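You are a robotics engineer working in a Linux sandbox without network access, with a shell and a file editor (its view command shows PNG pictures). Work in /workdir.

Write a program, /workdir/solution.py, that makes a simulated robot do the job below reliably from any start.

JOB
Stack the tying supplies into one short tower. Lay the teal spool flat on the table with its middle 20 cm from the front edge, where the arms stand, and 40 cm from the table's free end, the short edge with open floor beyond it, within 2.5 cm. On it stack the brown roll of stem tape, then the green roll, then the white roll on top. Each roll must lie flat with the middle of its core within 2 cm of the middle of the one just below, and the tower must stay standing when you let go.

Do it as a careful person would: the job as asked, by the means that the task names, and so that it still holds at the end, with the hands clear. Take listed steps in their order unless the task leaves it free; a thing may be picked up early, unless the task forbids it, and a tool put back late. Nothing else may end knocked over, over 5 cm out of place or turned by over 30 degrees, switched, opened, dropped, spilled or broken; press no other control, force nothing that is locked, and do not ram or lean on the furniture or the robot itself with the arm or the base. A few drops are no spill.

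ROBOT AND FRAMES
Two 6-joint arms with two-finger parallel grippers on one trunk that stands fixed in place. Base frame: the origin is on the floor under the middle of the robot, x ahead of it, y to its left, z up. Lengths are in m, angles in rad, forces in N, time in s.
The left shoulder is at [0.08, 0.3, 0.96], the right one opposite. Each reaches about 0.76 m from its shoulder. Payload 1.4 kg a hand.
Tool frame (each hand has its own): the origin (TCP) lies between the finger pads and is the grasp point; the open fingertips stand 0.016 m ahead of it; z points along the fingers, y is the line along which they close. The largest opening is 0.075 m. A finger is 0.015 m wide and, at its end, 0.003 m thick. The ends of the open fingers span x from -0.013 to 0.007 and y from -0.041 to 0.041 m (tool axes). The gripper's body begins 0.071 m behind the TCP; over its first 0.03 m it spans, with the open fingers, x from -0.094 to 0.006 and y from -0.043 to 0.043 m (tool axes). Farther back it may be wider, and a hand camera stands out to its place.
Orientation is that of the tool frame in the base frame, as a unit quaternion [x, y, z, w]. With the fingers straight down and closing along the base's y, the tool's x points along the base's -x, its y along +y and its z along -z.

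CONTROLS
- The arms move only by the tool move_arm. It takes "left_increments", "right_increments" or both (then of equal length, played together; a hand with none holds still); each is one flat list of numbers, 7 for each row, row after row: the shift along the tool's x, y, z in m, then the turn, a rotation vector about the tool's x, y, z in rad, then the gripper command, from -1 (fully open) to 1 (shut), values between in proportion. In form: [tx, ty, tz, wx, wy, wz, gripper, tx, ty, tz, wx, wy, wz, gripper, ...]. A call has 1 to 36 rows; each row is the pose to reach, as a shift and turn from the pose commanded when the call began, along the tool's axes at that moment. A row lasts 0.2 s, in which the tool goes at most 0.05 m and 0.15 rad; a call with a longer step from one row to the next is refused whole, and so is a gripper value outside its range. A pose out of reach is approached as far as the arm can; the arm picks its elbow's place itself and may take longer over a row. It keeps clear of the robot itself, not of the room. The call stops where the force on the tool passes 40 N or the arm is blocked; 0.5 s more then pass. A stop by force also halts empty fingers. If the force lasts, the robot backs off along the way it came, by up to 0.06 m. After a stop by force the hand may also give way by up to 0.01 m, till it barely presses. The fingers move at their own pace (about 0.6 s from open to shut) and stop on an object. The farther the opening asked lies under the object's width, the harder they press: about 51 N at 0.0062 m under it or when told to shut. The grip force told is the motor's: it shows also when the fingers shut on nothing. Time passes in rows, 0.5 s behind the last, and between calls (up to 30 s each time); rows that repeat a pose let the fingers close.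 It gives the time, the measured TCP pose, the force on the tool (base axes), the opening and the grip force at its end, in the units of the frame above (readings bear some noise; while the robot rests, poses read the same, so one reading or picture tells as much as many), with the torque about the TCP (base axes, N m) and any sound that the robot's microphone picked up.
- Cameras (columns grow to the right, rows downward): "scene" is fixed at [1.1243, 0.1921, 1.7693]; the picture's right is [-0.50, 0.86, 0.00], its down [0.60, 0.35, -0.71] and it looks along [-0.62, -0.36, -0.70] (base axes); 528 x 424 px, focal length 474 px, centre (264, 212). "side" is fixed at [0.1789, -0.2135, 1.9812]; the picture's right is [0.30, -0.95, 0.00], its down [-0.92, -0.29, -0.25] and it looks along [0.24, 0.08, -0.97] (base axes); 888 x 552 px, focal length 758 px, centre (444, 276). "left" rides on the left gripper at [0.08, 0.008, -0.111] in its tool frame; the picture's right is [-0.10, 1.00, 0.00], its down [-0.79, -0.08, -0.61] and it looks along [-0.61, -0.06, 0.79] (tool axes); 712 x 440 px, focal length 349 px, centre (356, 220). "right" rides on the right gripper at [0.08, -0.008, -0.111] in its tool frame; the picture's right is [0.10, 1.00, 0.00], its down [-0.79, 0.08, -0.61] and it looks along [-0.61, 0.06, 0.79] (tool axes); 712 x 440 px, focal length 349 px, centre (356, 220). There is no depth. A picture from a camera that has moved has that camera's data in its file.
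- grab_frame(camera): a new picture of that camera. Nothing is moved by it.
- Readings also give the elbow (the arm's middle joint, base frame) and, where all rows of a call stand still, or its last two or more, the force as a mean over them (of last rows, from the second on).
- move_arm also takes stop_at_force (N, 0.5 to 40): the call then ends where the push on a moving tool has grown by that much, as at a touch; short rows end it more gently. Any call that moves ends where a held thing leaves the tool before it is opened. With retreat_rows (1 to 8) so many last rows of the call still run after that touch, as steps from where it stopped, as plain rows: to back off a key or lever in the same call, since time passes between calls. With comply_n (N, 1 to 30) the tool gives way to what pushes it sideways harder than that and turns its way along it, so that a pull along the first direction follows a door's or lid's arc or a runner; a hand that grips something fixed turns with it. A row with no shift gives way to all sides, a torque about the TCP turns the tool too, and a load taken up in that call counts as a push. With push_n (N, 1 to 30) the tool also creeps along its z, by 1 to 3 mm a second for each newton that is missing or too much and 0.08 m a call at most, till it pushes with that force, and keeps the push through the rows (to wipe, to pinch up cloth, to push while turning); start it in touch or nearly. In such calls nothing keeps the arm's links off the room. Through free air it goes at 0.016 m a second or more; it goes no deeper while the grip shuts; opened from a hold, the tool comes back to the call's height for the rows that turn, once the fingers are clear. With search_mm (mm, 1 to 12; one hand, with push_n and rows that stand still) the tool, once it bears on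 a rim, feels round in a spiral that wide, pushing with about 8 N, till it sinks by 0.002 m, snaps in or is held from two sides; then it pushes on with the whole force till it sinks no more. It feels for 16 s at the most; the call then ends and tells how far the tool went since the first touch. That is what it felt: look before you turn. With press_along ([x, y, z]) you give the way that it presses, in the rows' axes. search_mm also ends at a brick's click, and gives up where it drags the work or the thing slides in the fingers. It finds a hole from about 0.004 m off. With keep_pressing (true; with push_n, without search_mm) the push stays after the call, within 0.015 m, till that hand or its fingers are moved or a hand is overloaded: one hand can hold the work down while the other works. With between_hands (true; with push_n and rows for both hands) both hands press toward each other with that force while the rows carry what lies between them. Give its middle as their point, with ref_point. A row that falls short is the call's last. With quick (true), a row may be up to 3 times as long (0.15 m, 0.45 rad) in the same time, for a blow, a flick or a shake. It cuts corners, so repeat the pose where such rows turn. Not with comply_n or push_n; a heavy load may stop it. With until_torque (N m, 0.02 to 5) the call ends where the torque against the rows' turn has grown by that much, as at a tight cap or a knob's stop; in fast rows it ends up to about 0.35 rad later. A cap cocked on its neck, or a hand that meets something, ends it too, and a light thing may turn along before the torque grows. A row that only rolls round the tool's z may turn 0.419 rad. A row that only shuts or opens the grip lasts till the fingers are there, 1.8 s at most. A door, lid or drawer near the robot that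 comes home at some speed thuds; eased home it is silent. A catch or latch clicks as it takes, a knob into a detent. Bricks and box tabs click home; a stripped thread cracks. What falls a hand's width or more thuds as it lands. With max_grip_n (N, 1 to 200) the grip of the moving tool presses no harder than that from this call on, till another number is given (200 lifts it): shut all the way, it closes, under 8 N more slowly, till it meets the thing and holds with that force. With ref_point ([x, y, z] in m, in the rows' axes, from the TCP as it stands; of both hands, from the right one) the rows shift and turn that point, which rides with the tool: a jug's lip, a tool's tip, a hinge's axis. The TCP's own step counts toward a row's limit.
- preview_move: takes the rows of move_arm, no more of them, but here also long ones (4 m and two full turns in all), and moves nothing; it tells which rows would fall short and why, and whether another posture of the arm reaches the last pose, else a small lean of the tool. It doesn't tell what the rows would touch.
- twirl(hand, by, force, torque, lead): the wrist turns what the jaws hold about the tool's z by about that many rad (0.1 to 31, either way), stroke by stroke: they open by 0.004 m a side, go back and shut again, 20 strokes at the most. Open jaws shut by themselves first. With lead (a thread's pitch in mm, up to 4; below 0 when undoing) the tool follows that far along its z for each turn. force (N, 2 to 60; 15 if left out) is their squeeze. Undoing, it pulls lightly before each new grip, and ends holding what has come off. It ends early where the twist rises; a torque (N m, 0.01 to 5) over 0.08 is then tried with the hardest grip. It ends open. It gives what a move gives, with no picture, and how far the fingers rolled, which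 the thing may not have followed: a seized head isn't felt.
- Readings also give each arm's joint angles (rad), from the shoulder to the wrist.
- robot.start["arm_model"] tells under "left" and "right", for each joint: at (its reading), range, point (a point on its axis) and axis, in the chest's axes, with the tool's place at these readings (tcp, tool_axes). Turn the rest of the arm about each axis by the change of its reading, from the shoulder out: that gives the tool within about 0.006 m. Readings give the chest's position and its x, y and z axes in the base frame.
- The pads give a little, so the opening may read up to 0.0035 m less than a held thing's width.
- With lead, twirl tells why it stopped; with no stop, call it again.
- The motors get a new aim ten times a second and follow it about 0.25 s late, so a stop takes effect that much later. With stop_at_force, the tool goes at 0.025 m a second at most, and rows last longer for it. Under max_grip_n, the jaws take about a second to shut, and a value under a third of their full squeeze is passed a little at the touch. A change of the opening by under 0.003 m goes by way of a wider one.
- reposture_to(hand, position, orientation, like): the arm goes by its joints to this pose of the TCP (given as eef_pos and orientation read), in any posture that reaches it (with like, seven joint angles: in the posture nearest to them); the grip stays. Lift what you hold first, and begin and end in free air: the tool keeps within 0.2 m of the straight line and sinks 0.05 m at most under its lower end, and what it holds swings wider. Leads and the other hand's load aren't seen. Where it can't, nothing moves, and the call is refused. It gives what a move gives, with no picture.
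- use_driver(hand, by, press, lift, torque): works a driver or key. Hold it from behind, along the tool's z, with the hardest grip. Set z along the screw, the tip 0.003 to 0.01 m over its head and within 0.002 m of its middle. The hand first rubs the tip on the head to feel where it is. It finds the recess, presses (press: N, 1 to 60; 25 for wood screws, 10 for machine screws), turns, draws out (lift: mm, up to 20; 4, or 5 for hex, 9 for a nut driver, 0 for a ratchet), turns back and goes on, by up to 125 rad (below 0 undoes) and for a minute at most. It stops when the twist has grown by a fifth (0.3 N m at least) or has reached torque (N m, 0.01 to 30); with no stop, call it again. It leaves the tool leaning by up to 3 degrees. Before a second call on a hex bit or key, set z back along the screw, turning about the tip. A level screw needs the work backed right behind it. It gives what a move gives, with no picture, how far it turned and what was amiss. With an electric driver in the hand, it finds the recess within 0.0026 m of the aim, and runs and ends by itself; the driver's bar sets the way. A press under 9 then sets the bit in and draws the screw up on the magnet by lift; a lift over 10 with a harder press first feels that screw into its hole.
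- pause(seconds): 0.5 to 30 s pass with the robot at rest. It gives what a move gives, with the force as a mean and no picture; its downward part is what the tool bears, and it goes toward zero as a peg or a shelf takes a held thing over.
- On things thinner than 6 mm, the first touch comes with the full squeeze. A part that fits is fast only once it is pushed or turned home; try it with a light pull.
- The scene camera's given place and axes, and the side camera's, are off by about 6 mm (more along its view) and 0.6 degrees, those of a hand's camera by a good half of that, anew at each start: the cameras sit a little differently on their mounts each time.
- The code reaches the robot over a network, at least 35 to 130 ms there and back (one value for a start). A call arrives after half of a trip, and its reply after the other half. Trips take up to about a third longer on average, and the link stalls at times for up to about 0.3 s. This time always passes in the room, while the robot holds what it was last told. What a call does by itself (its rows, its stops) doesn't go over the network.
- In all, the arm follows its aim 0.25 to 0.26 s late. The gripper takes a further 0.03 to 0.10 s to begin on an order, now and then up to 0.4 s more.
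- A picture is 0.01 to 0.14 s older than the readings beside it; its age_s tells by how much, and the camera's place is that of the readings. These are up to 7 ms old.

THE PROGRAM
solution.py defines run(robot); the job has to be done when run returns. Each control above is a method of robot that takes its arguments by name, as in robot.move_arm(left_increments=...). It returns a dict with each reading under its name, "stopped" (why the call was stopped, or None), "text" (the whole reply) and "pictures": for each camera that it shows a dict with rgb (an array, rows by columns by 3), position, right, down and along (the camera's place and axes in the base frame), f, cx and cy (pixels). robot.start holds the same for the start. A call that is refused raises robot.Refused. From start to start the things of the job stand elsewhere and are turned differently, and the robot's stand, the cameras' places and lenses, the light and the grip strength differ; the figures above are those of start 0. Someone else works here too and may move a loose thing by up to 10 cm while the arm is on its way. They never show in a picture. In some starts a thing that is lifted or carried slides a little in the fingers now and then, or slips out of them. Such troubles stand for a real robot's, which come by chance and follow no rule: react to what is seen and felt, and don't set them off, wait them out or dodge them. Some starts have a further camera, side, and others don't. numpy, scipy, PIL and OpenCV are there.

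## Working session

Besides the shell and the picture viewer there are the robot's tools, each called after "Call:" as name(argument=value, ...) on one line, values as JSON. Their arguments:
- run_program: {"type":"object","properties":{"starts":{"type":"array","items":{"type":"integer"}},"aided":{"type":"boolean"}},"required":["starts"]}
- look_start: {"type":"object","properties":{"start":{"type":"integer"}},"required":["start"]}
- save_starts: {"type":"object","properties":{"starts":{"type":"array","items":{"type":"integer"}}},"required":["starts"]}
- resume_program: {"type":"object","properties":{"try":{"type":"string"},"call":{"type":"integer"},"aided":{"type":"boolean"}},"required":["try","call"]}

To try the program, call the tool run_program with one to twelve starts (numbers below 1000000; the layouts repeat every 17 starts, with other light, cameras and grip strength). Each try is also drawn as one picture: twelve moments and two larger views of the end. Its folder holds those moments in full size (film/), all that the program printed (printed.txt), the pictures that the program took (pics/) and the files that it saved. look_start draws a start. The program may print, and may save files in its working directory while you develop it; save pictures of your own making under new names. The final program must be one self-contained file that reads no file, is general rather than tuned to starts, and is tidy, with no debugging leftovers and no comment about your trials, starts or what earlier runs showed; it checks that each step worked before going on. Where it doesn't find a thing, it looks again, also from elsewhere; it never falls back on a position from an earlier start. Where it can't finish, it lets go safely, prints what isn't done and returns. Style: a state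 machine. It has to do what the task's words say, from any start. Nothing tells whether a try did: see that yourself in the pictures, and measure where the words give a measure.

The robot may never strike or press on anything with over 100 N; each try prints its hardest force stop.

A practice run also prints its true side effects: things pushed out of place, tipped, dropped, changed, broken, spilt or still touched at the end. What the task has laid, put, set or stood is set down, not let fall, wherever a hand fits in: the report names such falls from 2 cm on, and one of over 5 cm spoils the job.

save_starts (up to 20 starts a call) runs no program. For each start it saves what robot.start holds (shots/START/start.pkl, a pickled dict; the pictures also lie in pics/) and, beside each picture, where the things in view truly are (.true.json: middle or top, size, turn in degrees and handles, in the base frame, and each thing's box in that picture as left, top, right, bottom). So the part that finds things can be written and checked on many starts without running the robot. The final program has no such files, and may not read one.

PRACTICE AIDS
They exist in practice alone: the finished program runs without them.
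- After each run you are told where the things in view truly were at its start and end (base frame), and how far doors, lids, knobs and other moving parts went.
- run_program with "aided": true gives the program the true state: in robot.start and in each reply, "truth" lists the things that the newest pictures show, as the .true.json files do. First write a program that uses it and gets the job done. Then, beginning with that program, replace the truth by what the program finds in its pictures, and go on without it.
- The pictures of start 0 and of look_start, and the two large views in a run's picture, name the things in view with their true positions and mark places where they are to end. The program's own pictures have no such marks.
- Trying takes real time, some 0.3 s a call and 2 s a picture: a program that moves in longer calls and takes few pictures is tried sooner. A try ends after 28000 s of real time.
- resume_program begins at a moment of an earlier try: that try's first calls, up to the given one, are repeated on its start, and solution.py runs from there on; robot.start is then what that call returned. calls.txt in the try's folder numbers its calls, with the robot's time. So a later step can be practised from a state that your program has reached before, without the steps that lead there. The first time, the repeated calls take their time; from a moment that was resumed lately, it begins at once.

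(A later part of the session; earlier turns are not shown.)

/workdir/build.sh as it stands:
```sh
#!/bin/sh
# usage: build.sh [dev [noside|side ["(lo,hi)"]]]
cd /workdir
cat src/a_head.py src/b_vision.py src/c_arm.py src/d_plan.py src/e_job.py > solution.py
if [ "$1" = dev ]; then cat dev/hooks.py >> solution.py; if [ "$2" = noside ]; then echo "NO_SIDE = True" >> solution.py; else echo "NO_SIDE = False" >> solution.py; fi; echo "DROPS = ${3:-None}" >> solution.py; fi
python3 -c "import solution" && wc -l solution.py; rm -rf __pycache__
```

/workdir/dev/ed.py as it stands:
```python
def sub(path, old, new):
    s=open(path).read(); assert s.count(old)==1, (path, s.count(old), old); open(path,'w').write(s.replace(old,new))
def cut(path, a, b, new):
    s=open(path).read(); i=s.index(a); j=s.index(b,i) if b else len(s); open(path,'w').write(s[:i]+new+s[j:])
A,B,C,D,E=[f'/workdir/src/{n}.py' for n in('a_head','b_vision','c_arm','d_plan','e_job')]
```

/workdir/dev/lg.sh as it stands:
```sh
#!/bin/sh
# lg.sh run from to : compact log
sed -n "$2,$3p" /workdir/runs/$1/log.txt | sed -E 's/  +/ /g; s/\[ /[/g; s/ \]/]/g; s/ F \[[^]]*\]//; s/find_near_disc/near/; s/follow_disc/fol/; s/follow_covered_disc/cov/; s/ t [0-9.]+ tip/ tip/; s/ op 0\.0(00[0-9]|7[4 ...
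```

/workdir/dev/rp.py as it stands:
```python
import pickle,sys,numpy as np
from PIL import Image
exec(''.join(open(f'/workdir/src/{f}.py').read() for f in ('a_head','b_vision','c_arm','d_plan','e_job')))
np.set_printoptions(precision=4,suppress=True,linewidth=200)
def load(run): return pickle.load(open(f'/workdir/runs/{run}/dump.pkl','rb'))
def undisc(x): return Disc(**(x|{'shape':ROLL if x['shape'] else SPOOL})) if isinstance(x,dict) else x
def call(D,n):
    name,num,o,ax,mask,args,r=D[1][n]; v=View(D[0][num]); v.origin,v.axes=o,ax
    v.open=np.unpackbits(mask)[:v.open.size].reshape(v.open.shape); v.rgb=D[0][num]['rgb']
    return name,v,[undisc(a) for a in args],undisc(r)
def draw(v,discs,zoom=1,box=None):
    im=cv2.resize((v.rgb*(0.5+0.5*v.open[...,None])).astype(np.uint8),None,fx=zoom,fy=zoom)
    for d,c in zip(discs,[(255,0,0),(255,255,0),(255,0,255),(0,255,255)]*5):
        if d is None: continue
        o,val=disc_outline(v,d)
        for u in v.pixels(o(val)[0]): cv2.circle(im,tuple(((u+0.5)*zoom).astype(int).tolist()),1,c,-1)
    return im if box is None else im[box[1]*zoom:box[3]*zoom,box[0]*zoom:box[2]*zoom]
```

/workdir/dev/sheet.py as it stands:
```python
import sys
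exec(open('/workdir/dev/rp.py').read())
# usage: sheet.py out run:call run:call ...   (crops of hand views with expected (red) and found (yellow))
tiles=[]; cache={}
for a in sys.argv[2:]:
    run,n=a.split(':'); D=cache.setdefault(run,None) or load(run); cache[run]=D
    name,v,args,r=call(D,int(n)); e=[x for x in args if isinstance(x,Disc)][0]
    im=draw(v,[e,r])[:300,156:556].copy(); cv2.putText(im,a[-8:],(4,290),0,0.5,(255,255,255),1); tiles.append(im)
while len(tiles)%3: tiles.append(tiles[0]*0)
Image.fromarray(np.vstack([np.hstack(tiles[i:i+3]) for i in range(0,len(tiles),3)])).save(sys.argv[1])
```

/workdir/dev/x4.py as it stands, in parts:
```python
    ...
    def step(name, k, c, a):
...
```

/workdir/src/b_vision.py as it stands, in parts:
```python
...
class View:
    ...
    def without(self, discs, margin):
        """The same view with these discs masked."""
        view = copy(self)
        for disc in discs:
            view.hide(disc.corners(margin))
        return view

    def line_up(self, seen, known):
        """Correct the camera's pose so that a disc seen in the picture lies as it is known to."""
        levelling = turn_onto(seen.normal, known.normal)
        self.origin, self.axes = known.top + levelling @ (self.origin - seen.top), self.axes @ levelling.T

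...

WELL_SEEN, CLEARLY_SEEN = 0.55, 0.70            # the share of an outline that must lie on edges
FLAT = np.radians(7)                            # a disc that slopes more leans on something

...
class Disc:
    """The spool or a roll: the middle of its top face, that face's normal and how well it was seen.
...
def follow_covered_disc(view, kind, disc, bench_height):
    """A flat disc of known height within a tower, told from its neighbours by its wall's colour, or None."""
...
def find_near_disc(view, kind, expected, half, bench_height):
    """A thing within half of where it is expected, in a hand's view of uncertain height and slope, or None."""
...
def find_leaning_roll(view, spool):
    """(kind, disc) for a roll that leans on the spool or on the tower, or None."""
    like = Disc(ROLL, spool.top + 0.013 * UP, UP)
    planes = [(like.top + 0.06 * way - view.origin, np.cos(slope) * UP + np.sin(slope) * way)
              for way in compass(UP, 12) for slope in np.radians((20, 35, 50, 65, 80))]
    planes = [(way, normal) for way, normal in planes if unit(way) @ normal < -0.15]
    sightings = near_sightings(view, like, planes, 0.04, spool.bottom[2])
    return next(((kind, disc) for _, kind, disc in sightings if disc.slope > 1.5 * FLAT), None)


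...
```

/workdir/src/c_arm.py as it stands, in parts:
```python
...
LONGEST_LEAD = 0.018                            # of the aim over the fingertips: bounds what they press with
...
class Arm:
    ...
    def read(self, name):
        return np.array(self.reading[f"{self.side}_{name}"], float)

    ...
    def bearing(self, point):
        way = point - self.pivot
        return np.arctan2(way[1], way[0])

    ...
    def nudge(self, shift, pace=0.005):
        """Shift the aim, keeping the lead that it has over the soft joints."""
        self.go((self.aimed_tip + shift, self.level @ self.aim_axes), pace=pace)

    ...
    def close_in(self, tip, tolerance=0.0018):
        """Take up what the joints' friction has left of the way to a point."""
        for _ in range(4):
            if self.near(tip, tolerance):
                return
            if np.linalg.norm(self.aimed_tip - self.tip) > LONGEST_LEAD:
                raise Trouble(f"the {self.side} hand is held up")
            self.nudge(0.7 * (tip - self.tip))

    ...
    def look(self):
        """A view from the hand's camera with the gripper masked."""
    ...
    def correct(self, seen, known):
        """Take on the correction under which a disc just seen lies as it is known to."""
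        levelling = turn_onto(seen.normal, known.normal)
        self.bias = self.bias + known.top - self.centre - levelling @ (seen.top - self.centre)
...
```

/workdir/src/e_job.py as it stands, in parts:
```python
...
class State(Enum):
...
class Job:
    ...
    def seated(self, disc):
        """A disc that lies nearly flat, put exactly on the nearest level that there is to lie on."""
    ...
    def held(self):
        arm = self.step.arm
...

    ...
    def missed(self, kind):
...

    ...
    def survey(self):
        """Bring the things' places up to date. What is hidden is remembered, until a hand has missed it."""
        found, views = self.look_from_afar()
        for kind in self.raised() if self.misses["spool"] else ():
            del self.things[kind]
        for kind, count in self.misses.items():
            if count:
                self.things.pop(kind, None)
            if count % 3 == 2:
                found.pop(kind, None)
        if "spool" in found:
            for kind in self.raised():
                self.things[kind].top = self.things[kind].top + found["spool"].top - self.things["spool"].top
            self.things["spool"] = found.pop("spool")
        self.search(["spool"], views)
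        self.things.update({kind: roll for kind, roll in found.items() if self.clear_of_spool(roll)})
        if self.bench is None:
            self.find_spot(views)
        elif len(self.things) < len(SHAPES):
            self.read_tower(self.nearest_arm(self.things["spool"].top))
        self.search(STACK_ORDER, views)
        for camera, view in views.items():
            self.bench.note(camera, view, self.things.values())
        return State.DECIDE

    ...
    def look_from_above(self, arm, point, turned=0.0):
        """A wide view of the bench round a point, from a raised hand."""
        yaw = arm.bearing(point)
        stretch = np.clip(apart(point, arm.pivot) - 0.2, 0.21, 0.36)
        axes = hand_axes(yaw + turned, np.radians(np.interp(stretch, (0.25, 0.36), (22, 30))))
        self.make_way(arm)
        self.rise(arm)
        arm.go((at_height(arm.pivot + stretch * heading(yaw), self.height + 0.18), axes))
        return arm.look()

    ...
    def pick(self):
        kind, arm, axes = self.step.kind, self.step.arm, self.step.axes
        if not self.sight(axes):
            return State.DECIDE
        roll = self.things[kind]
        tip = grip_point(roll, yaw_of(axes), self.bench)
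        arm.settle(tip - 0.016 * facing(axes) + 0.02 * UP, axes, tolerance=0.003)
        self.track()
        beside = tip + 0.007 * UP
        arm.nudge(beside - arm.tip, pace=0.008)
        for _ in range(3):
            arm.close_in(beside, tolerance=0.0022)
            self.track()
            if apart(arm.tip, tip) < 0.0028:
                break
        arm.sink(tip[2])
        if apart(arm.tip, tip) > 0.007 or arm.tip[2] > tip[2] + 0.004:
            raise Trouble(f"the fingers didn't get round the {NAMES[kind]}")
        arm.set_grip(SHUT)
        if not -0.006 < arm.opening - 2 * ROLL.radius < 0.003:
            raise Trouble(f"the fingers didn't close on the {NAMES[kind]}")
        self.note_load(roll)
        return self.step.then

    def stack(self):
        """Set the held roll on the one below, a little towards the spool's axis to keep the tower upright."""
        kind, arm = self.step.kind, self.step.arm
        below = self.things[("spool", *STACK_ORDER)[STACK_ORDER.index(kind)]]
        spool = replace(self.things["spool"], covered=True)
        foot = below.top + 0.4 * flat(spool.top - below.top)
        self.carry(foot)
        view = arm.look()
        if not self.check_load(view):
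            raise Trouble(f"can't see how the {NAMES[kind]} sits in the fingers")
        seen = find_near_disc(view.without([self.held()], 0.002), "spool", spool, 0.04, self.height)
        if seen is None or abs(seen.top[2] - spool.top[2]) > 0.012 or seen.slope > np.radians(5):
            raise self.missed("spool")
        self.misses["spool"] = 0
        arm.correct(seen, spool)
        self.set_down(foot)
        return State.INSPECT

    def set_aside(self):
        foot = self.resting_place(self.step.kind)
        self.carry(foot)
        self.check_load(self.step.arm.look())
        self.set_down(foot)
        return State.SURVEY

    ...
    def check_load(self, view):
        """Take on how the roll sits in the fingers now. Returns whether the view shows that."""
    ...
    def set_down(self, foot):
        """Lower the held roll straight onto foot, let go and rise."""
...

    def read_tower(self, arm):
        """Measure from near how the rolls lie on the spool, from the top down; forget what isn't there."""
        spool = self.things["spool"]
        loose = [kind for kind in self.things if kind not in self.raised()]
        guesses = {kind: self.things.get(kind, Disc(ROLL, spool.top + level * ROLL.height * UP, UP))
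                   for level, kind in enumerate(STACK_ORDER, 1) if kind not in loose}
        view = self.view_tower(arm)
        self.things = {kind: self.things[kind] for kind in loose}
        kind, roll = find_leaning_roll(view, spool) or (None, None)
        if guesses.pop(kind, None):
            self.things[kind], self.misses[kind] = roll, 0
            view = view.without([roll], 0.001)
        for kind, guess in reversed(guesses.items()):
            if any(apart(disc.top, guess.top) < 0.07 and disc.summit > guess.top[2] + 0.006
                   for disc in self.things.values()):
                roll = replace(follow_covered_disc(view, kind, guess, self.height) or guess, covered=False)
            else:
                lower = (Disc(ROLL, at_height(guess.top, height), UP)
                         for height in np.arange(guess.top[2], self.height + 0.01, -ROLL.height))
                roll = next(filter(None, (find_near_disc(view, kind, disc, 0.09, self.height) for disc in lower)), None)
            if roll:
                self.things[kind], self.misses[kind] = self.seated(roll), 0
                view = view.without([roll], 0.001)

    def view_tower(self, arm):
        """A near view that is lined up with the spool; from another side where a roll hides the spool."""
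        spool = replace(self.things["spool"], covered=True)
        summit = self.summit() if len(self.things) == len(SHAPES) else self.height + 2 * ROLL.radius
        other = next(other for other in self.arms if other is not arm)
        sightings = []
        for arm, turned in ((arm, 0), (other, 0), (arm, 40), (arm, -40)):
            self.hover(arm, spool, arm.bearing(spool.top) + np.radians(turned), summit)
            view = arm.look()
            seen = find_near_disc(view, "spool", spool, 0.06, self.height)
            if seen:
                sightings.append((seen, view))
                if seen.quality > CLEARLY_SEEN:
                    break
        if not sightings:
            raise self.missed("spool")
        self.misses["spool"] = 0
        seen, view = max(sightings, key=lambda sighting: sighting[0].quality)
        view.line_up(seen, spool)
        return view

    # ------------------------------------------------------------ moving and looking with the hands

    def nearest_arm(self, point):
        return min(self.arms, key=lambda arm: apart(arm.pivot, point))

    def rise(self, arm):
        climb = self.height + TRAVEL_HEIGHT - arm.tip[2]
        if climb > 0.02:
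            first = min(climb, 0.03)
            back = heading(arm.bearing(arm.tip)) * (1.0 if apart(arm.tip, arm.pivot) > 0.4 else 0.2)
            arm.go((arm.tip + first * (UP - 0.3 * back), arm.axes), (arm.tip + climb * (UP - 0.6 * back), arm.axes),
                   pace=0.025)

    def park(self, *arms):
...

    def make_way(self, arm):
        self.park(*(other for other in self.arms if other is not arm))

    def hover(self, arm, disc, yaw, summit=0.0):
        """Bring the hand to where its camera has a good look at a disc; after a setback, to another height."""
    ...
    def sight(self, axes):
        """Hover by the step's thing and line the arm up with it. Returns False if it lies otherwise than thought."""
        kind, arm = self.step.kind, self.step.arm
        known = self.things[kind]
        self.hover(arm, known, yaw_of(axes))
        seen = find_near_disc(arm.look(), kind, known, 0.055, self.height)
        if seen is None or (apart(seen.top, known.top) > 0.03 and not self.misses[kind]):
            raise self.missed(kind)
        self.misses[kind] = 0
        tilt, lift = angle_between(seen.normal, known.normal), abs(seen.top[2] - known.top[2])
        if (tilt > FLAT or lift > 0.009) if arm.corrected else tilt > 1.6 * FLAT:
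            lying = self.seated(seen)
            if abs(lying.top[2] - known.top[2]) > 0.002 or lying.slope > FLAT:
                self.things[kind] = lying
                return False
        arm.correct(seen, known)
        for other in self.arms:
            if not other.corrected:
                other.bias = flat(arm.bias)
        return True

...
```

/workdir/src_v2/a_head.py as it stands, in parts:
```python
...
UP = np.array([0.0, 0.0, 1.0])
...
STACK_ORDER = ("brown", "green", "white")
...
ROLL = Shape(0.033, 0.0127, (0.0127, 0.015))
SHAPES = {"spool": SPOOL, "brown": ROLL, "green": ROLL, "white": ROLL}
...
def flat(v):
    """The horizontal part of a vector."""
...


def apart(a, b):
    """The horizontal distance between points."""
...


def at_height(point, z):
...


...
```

```bash
cd /workdir && for s in 224 227 242; do dev/lg.sh 020_start$s 1 900 125 | grep -B7 "^Setback.*left the tool" | head -7 | cut -c1-100; echo; done; dev/lg.sh 020_start242 1 900 125 | grep -B22 -A12 "held up" | cut -c1-100;  dev/lg.sh 020_start247 1 900 125 | grep -B9 -A3 "^Setback.*spool isn" | cut -c1-100
```

```text
 r 2 tip [0.4988 -0.0005 0.9182] lag [-1.8 0.2 5.5]
 * 18 fol pic 24 d [0.3 -2. -1.2] slope 0.2 q 0.93
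 r 2 tip [0.5 0.0027 0.9125] lag [-0.2 1.4 8.2]
 r 1 tip [0.5001 0.0028 0.9098] lag [-0.1 1.5 8.2]
 r 2 tip [0.4997 0.0025 0.9075] lag [-0.5 1.2 5.9] op 0.0652
== set_aside ('brown', 'right') t 109.7
 r 3 tip [0.4993 0.0022 0.9341] lag [-0.4 -0.3 -9.6] op 0.0407 stopped in row 3 (right hand): the he

 l 1 tip [0.5796 -0.0995 0.9111] lag [-1. -1.7 3.4]
 * 62 fol pic 72 d [0.8 -0.4 -0.2] slope 0.1 q 0.80
 l 3 tip [0.5785 -0.0982 0.9016] lag [-1.3 -0.8 4.3]
 l 2 tip [0.5788 -0.0983 0.9014] lag [-0.9 -1. 4.] op 0.0652
== stack ('white', 'left') t 317.4
 l 3 tip [0.579 -0.098 0.9353] lag [0.2 0.4 1.9] op 0.0461
 l 2 tip [0.5771 -0.0972 0.9292] lag [-7.9 -45.9 -5.] op 0.0262 stopped in row 1 (left hand): the he

== stack ('brown', 'left') t 71.3
 l 3 tip [0.4292 0.0163 0.9226] lag [-2.6 1.5 -11.] op 0.0642
 l 2 tip [0.4323 0.0161 0.9332] lag [-1.2 2.3 -8.] op 0.0642
 l 2 tip [0.4599 0.0312 0.9348] lag [-1.4 0.4 0.8] op 0.0642
 * 15 fol pic 19 d [-0.3 0.2 -2.8] slope 0.9 q 0.94
 l 1 tip [0.4607 0.0311 0.9377] lag [-0.9 0.8 0.4] op 0.0642
 l 3 tip [0.5048 0.0539 0.9398] lag [-0.7 -0.1 2.9] op 0.035 stopped in row 3 (left hand): the held 

 grip yaw off 0 lean 49
== pick ('white', 'right') t 352.6
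 l 10 tip [0.2646 0.4743 1.014] lag [-2.3 0.7 -1.]
 r 11 tip [0.4477 -0.0368 1.0004] lag [-4. -1.7 0.4]
 r 2 tip [0.4815 -0.0141 0.9808] lag [-3.3 -1.4 1.4]
 * 64 near pic 74 white d [7.6 13. 8.3] slope 6.5 q 0.84
 r 4 tip [0.5014 0.0024 0.9306] lag [-4.6 0.3 -6.7]
 r 2 tip [0.5028 0.0013 0.9325] lag [-6.4 -0.6 -9.5]
 r 1 tip [0.5063 0.0024 0.9394] lag [-5.2 -0.1 -6.]
 * 65 fol pic 75 d [0.1 2. 6.1] slope 0.5 q 0.79
 r 3 tip [0.5193 0.0094 0.9291] lag [-5.1 -1.8 -1.2]
 r 1 tip [0.5189 0.0108 0.9272] lag [-5.5 -1.6 0.2]
 * 66 fol pic 76 d [-2.4 2.3 0.2] slope 0.4 q 0.79
 r 1 tip [0.5216 0.0098 0.9279] lag [-3.8 -2.1 3.]
 r 1 tip [0.5212 0.0122 0.927] lag [-2.6 -0.6 4.6]
 r 1 tip [0.5189 0.0117 0.923] lag [-3.5 -0.3 2.5]
 * 67 fol pic 77 d [-0.4 0.6 0.4] slope 0.0 q 0.78
 r 2 tip [0.5197 0.0115 0.9197] lag [-3.2 0.1 5.9]
 r 1 tip [0.5193 0.0113 0.9149] lag [-3.5 -0.2 4.5]
 r 2 tip [0.5197 0.0108 0.9145] lag [-3.2 -0.6 4.1] op 0.0653
== set_aside ('white', 'right') t 375.9
 r 2 tip [0.5142 0.007 0.9212] lag [-5.5 -3.9 -18.6] op 0.0653
Setback in SET_ASIDE: the right hand is held up
== recover ('white', 'right') t 376.9
== set_aside ('white', 'right') t 376.9
 r 1 tip [0.5091 0.0044 0.9247] lag [-5.1 -2.6 -15.9] op 0.0653
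 r 3 tip [0.5124 0.006 0.9387] lag [-5.4 -2.7 -13.] op 0.0653
 r 1 tip [0.511 0.006 0.9368] lag [-3.1 -0.9 -3.] op 0.0653
 * 68 fol pic 78 d [-0.4 -0.7 -0.2] slope 0.2 q 0.72
 r 2 tip [0.5091 0.0049 0.9491] lag [-5.3 -2.7 -14.4] op 0.0653
 r 3 tip [0.5137 0.0074 0.9677] lag [-4.4 -2.1 -5.9] op 0.0653
 r 5 tip [0.4399 -0.0314 0.9459] lag [-3.5 -1.1 -9.] op 0.0653
 r 2 tip [0.4413 -0.0307 0.9542] lag [-4.6 -1.1 -6.9] op 0.0653
 * 69 fol pic 79 d [0.8 1. -0.1] slope 0.6 q 0.87
 r 5 tip [0.4654 -0.0133 0.9093] lag [-6.6 -2.6 0.7] op 0.0653
== stack ('brown', 'right') t 173.8
 r 3 tip [0.5841 -0.1538 0.9314] lag [-0.8 0.9 -2.1] op 0.0647
 r 1 tip [0.5825 -0.1519 0.9318] lag [0.5 -1.9 -1.9] op 0.0647
 * 29 fol pic 39 d [-0.7 -0. 0.4] slope 0.2 q 0.86
 r 1 tip [0.5826 -0.1519 0.932] lag [-0.2 -2. -1.4] op 0.0647
 r 6 tip [0.5266 -0.0607 0.9248] lag [-0.6 -1.1 -8.4] op 0.0647
 r 2 tip [0.5259 -0.0606 0.9278] lag [-1.7 -1.9 -11.3] op 0.0647
 * 30 fol pic 40 d [1.3 0.6 -0.6] slope 0.2 q 0.84
 * 31 near pic 40 spool None
Setback in STACK: the spool isn't where it was
== recover ('brown', 'right') t 180.2
== set_aside ('brown', 'right') t 180.2
 r 1 tip [0.5242 -0.0619 0.9312] lag [-1.7 -1.3 -5.4] op 0.0647
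```

```bash
cd /workdir && n=$(grep -n "INJECT white" runs/020_start240/log.txt | cut -d: -f1); dev/lg.sh 020_start240 $n 900 330 | grep -v "^ [lr] " | grep -v "== recover\|== decide" | sed -E "s/spot .*//" | head -40 | cut -c1-200
```

```text
INJECT white at 55 mm
Setback in STACK: injected drop
== survey ('white', 'right') t 349.1
 * 67 near pic 75 spool d [-3.8 -6.6 -1.1] slope 0.7 q 0.85
 * 68 near pic 75 white None
 * 69 near pic 75 white None
 * 70 near pic 75 white d [2.2 -2.4 -13.7] slope 0.7 q 0.55
 * 71 near pic 75 green d [0.4 -0.2 0.5] slope 1.0 q 0.92
 * 72 cov pic 75 brown None
 things {'spool': ([0.5544, 0.045, 0.919], 0.0), 'white': ([0.5566, 0.0426, 0.9317], 0.0), 'green': ([0.5559, 0.0387, 0.9444], 0.0), 'brown': ([0.5551, 0.0431, 0.9317], 0.0)} 
 route white [[0.555, 0.043], [0.61, 0.013], [0.635, -0.017], [0.61, -0.052], [0.575, -0.082], [0.535, -0.092], [0.495, -0.082]] [0.4853 -0.077 0.9]
== slide ('white', 'right') t 358.0
 * 73 near pic 76 white d [-1.5 -3.2 12.3] slope 1.1 q 0.75
 grip yaw off -30 lean 34
== pick ('white', 'left') t 374.9
 * 74 near pic 77 white None
Setback in PICK: the white roll isn't where it was
== survey ('white', 'left') t 383.8
 * 75 near pic 80 spool d [-3.5 -7.6 -2.] slope 1.2 q 0.81
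 * 76 near pic 80 white None
 * 77 near pic 80 white None
 * 78 near pic 80 white None
 * 79 near pic 80 white None
 * 80 near pic 80 green d [-3.6 2.1 3.1] slope 1.1 q 0.92
 * 81 cov pic 80 brown d [0.6 -0.3 -0.] slope 0.0 q 1.00
 * 82 near pic 81 white d [161.5 -125.2 -28.4] slope 4.4 q 0.56
 * 83 near pic 82 white d [109.8 153.7 24.9] slope 1.7 q 0.75
 * 84 near pic 83 white None
 * 85 near pic 84 white d [-58.9 192. 27.5] slope 0.4 q 0.67
 * 86 near pic 85 white None
 * 87 near pic 86 white d [153.2 83.1 65.6] slope 3.6 q 0.66
Setback in SURVEY: can't find the white roll
== survey ('white', 'left') t 442.1
 * 88 near pic 89 spool d [-4.1 -8.6 -1.7] slope 0.7 q 0.80
 * 89 cov pic 89 green d [3.3 -1.7 -0.] slope 0.0 q 0.91
 * 90 cov pic 89 brown d [-0.2 0.1 -0.] slope 0.0 q 0.98
 things {'spool': ([0.5543, 0.045, 0.919], 0.0), 'white': ([0.5249, -0.0081, 0.938], 52.6), 'green': ([0.5557, 0.0391, 0.9444], 0.0), 'brown': ([0.5554, 0.0429, 0.9317], 0.0)} 
 grip yaw off 30 lean 49
== pick ('white', 'right') t 451.3
 * 91 near pic 90 white d [4.1 -7.3 -4.5] slope 2.5 q 0.98
```

```bash
cd /workdir && python3 dev/sheet.py dev/o_sp.png 020_start240:70 020_start240:73 020_start240:76 020_start240:83 020_start240:88 020_start247:31
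```

```text
(no output)
```

View /workdir/dev/o_sp.png

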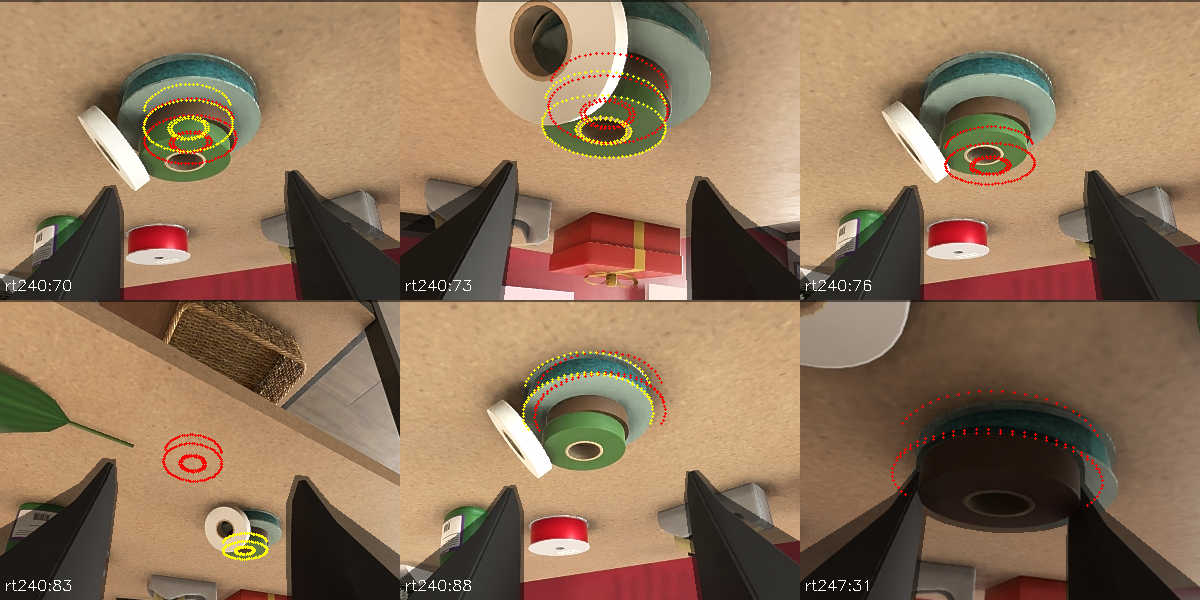

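```bash
cd /workdir && echo "top roll quality in inspect:"; grep -h -A6 "== inspect" runs/01[4568]_*/log.txt runs/020*/log.txt | grep "find_near_disc pic [0-9]* \(brown\|green\|white\)" | sed -E 's/.*pic [0-9]+ ([a-z]+).* q /\1 /' | sort -k2 -n | head -8 | tr '\n' ';'; echo; echo "sight:";  grep -h -A6 "== pick" runs/01[4568]_*/log.txt runs/020*/log.txt | grep "find_near_disc" | sed -E 's/.*pic [0-9]+ ([a-z]+).* q /\1 /' | grep -v None | sort -k2 -n | head -6 | tr '\n' ';'; echo; echo follow; grep -h "follow_disc" runs/01[456]_*/log.txt | grep -v None | sed -E 's/.* q //' | sort -n | head -12 | tr '\n' ' '
python3 - <<'EOF'
exec(open('/workdir/dev/ed.py').read())
sub(B, '''    """(kind, disc) for a roll that leans on the spool or on the tower, or None."""''', '''    """{kind: disc} for a roll that leans on the spool or on the tower, if there is one."""''')
sub(B, '''    return next(((kind, disc) for _, kind, disc in sightings if disc.slope > 1.5 * FLAT), None)''',
'''    return next(({kind: disc} for _, kind, disc in sightings
                 if disc.slope > 1.5 * FLAT and disc.quality > CLEARLY_SEEN), {})''')
cut(E, "    def read_tower(self, arm):", "    # ------------------------------------------------------------ moving and looking", '''    def read_tower(self, arm):
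        """Measure from near how the rolls lie on the spool, from the top down; forget what isn't there."""
        view, leaning = self.view_tower(arm)
        view, raised, known = view.without(leaning.values(), 0.002), self.raised(), self.things
        self.things = leaning | {kind: disc for kind, disc in known.items() if kind not in raised}
        for level, kind in reversed(list(enumerate(STACK_ORDER, 1))):
            if kind in self.things:
                continue
            guess = known.get(kind, Disc(ROLL, known["spool"].top + level * ROLL.height * UP, UP))
            if any(apart(disc.top, guess.top) < 0.07 and disc.summit > guess.top[2] + 0.006
                   for disc in self.things.values()):
                roll = replace(follow_covered_disc(view, kind, guess, self.height) or guess, covered=False)
            else:
                lower = (find_near_disc(view, kind, Disc(ROLL, at_height(guess.top, height), UP), 0.09, self.height)
                         for height in np.arange(guess.top[2], self.height + 0.01, -ROLL.height))
                roll = next((disc for disc in lower if disc and disc.quality > FAIRLY_SEEN), None)
            if roll:
                self.things[kind] = self.seated(roll)
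                view = view.without([roll], 0.001)
        self.misses.update({kind: 0 for kind in ("spool", *self.raised())})

    def view_tower(self, arm):
        """A near view lined up with the spool, and a roll that leans there; from other sides where that hides it."""
        spool = replace(self.things["spool"], covered=True)
        summit = self.summit() if len(self.things) == len(SHAPES) else self.height + 2 * ROLL.radius
        best_view, best_quality, leaning = None, 0.0, {}
        for arm, turned in ((arm, 0), (self.other_arm(arm), 0), (arm, 40), (arm, -40)):
            self.hover(arm, spool, arm.bearing(spool.top) + np.radians(turned), summit)
            view = arm.look()
            seen = find_near_disc(view, "spool", spool, 0.06, self.height)
            if seen and seen.quality > best_quality:
                view.line_up(seen, spool)
                best_view, best_quality = view, seen.quality
            leaning = leaning or find_leaning_roll(view, spool)
            if best_quality > CLEARLY_SEEN:
                break
        if best_view is None:
            raise self.missed("spool")
        return best_view, leaning

''')
sub(B, "WELL_SEEN, CLEARLY_SEEN = 0.55, 0.70            # the share of an outline that must lie on edges\n",
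 "JUST_SEEN, FAIRLY_SEEN, CLEARLY_SEEN = 0.55, 0.62, 0.70     # the share of an outline that lies on edges\n")
s=open(B).read().replace("WELL_SEEN","JUST_SEEN"); open(B,'w').write(s)
sub(E, '''        elif len(self.things) < len(SHAPES):
            self.read_tower(self.nearest_arm(self.things["spool"].top))
''', '''        for arm in (self.step.arm, self.other_arm(self.step.arm)) if self.step else ():
            if len(self.things) < len(SHAPES):
                self.read_tower(arm)
''')
sub(E, '''    def make_way(self, arm):
        self.park(*(other for other in self.arms if other is not arm))

''', '')
s=open(E).read().replace("self.make_way(arm)","self.park(self.other_arm(arm))"); open(E,'w').write(s)
sub(E, '''    def rise(self, arm):''', '''    def other_arm(self, arm):
        return next(other for other in self.arms if other is not arm)

    def rise(self, arm):''')
sub(E, '''        for other in self.arms:
            if not other.corrected:
                other.bias = flat(arm.bias)
''', '''        if not self.other_arm(arm).corrected:
            self.other_arm(arm).bias = flat(arm.bias)
''')
sub(C, '''            if np.linalg.norm(self.aimed_tip - self.tip) > LONGEST_LEAD:
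''', '''            lead = self.aimed_tip - self.tip
            if np.linalg.norm(lead - 0.5 * max(lead[2], 0.0) * UP) > LONGEST_LEAD:
''')
cut(E, '''        view = arm.look()
        if not self.check_load(view):''', "    def set_aside(self):", '''        for _ in range(3):
            view = arm.look()
            seen = self.check_load(view) and find_near_disc(view.without([self.held()], 0.002), "spool", spool,
                                                            0.04, self.height)
            if seen and abs(seen.top[2] - spool.top[2]) < 0.012 and seen.slope < np.radians(5):
                self.misses["spool"] = 0
                arm.correct(seen, spool)
                self.set_down(foot)
                return State.INSPECT
            arm.nudge(0.006 * UP)
        raise self.missed("spool")

''')
EOF
grep -n "def survey" -A32 src/e_job.py; ./build.sh dev noside "(0.025,0.075)"
```

```text
top roll quality in inspect:
white 0.66;white 0.69;white 0.71;white 0.71;white 0.71;white 0.71;green 0.74;white 0.74;
sight:
brown 0.58;white 0.62;white 0.70;white 0.71;white 0.74;white 0.75;
follow
0.64 0.67 0.67 0.68 0.70 0.71 0.71 0.71 0.72 0.72 0.72 0.73 127:    def survey(self):
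128-        """Bring the things' places up to date. What is hidden is remembered, until a hand has missed it."""
129-        found, views = self.look_from_afar()
130-        for kind in self.raised() if self.misses["spool"] else ():
131-            del self.things[kind]
132-        for kind, count in self.misses.items():
133-            if count:
134-                self.things.pop(kind, None)
135-            if count % 3 == 2:
136-                found.pop(kind, None)
137-        if "spool" in found:
138-            for kind in self.raised():
139-                self.things[kind].top = self.things[kind].top + found["spool"].top - self.things["spool"].top
140-            self.things["spool"] = found.pop("spool")
141-        self.search(["spool"], views)
142-        self.things.update({kind: roll for kind, roll in found.items() if self.clear_of_spool(roll)})
143-        if self.bench is None:
144-            self.find_spot(views)
145-        for arm in (self.step.arm, self.other_arm(self.step.arm)) if self.step else ():
146-            if len(self.things) < len(SHAPES):
147-                self.read_tower(arm)
148-        self.search(STACK_ORDER, views)
149-        for camera, view in views.items():
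150-            self.bench.note(camera, view, self.things.values())
151-        return State.DECIDE
152-
153-    def look_from_afar(self):
154-        """What the fixed cameras show with the arms out of the way, and their views."""
155-        self.park(*self.arms)
156-        found, views = {}, {}
157-        for camera in self.cameras:
158-            view = views[camera] = View(self.robot.grab_frame(camera=camera)["pictures"][camera])
159-            if self.bench is None and not found:
1562 solution.py
```

```bash
cd /workdir && ls && cat build.sh && wc -l src/*.py solution.py && ls runs | tail -5
```

```text
build.sh
dev
pics
runs
shots
solution.py
src
src_v1
src_v2
start0
#!/bin/sh
# usage: build.sh [dev [noside|side ["(lo,hi)"]]]
cd /workdir
cat src/a_head.py src/b_vision.py src/c_arm.py src/d_plan.py src/e_job.py > solution.py
if [ "$1" = dev ]; then cat dev/hooks.py >> solution.py; if [ "$2" = noside ]; then echo "NO_SIDE = True" >> solution.py; else echo "NO_SIDE = False" >> solution.py; fi; echo "DROPS = ${3:-None}" >> solution.py; fi
python3 -c "import solution" && wc -l solution.py; rm -rf __pycache__
   122 src/a_head.py
   385 src/b_vision.py
   217 src/c_arm.py
   115 src/d_plan.py
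   631 src/e_job.py
  1562 solution.py
  3032 total
020_start227
020_start240
020_start242
020_start243
020_start247
```

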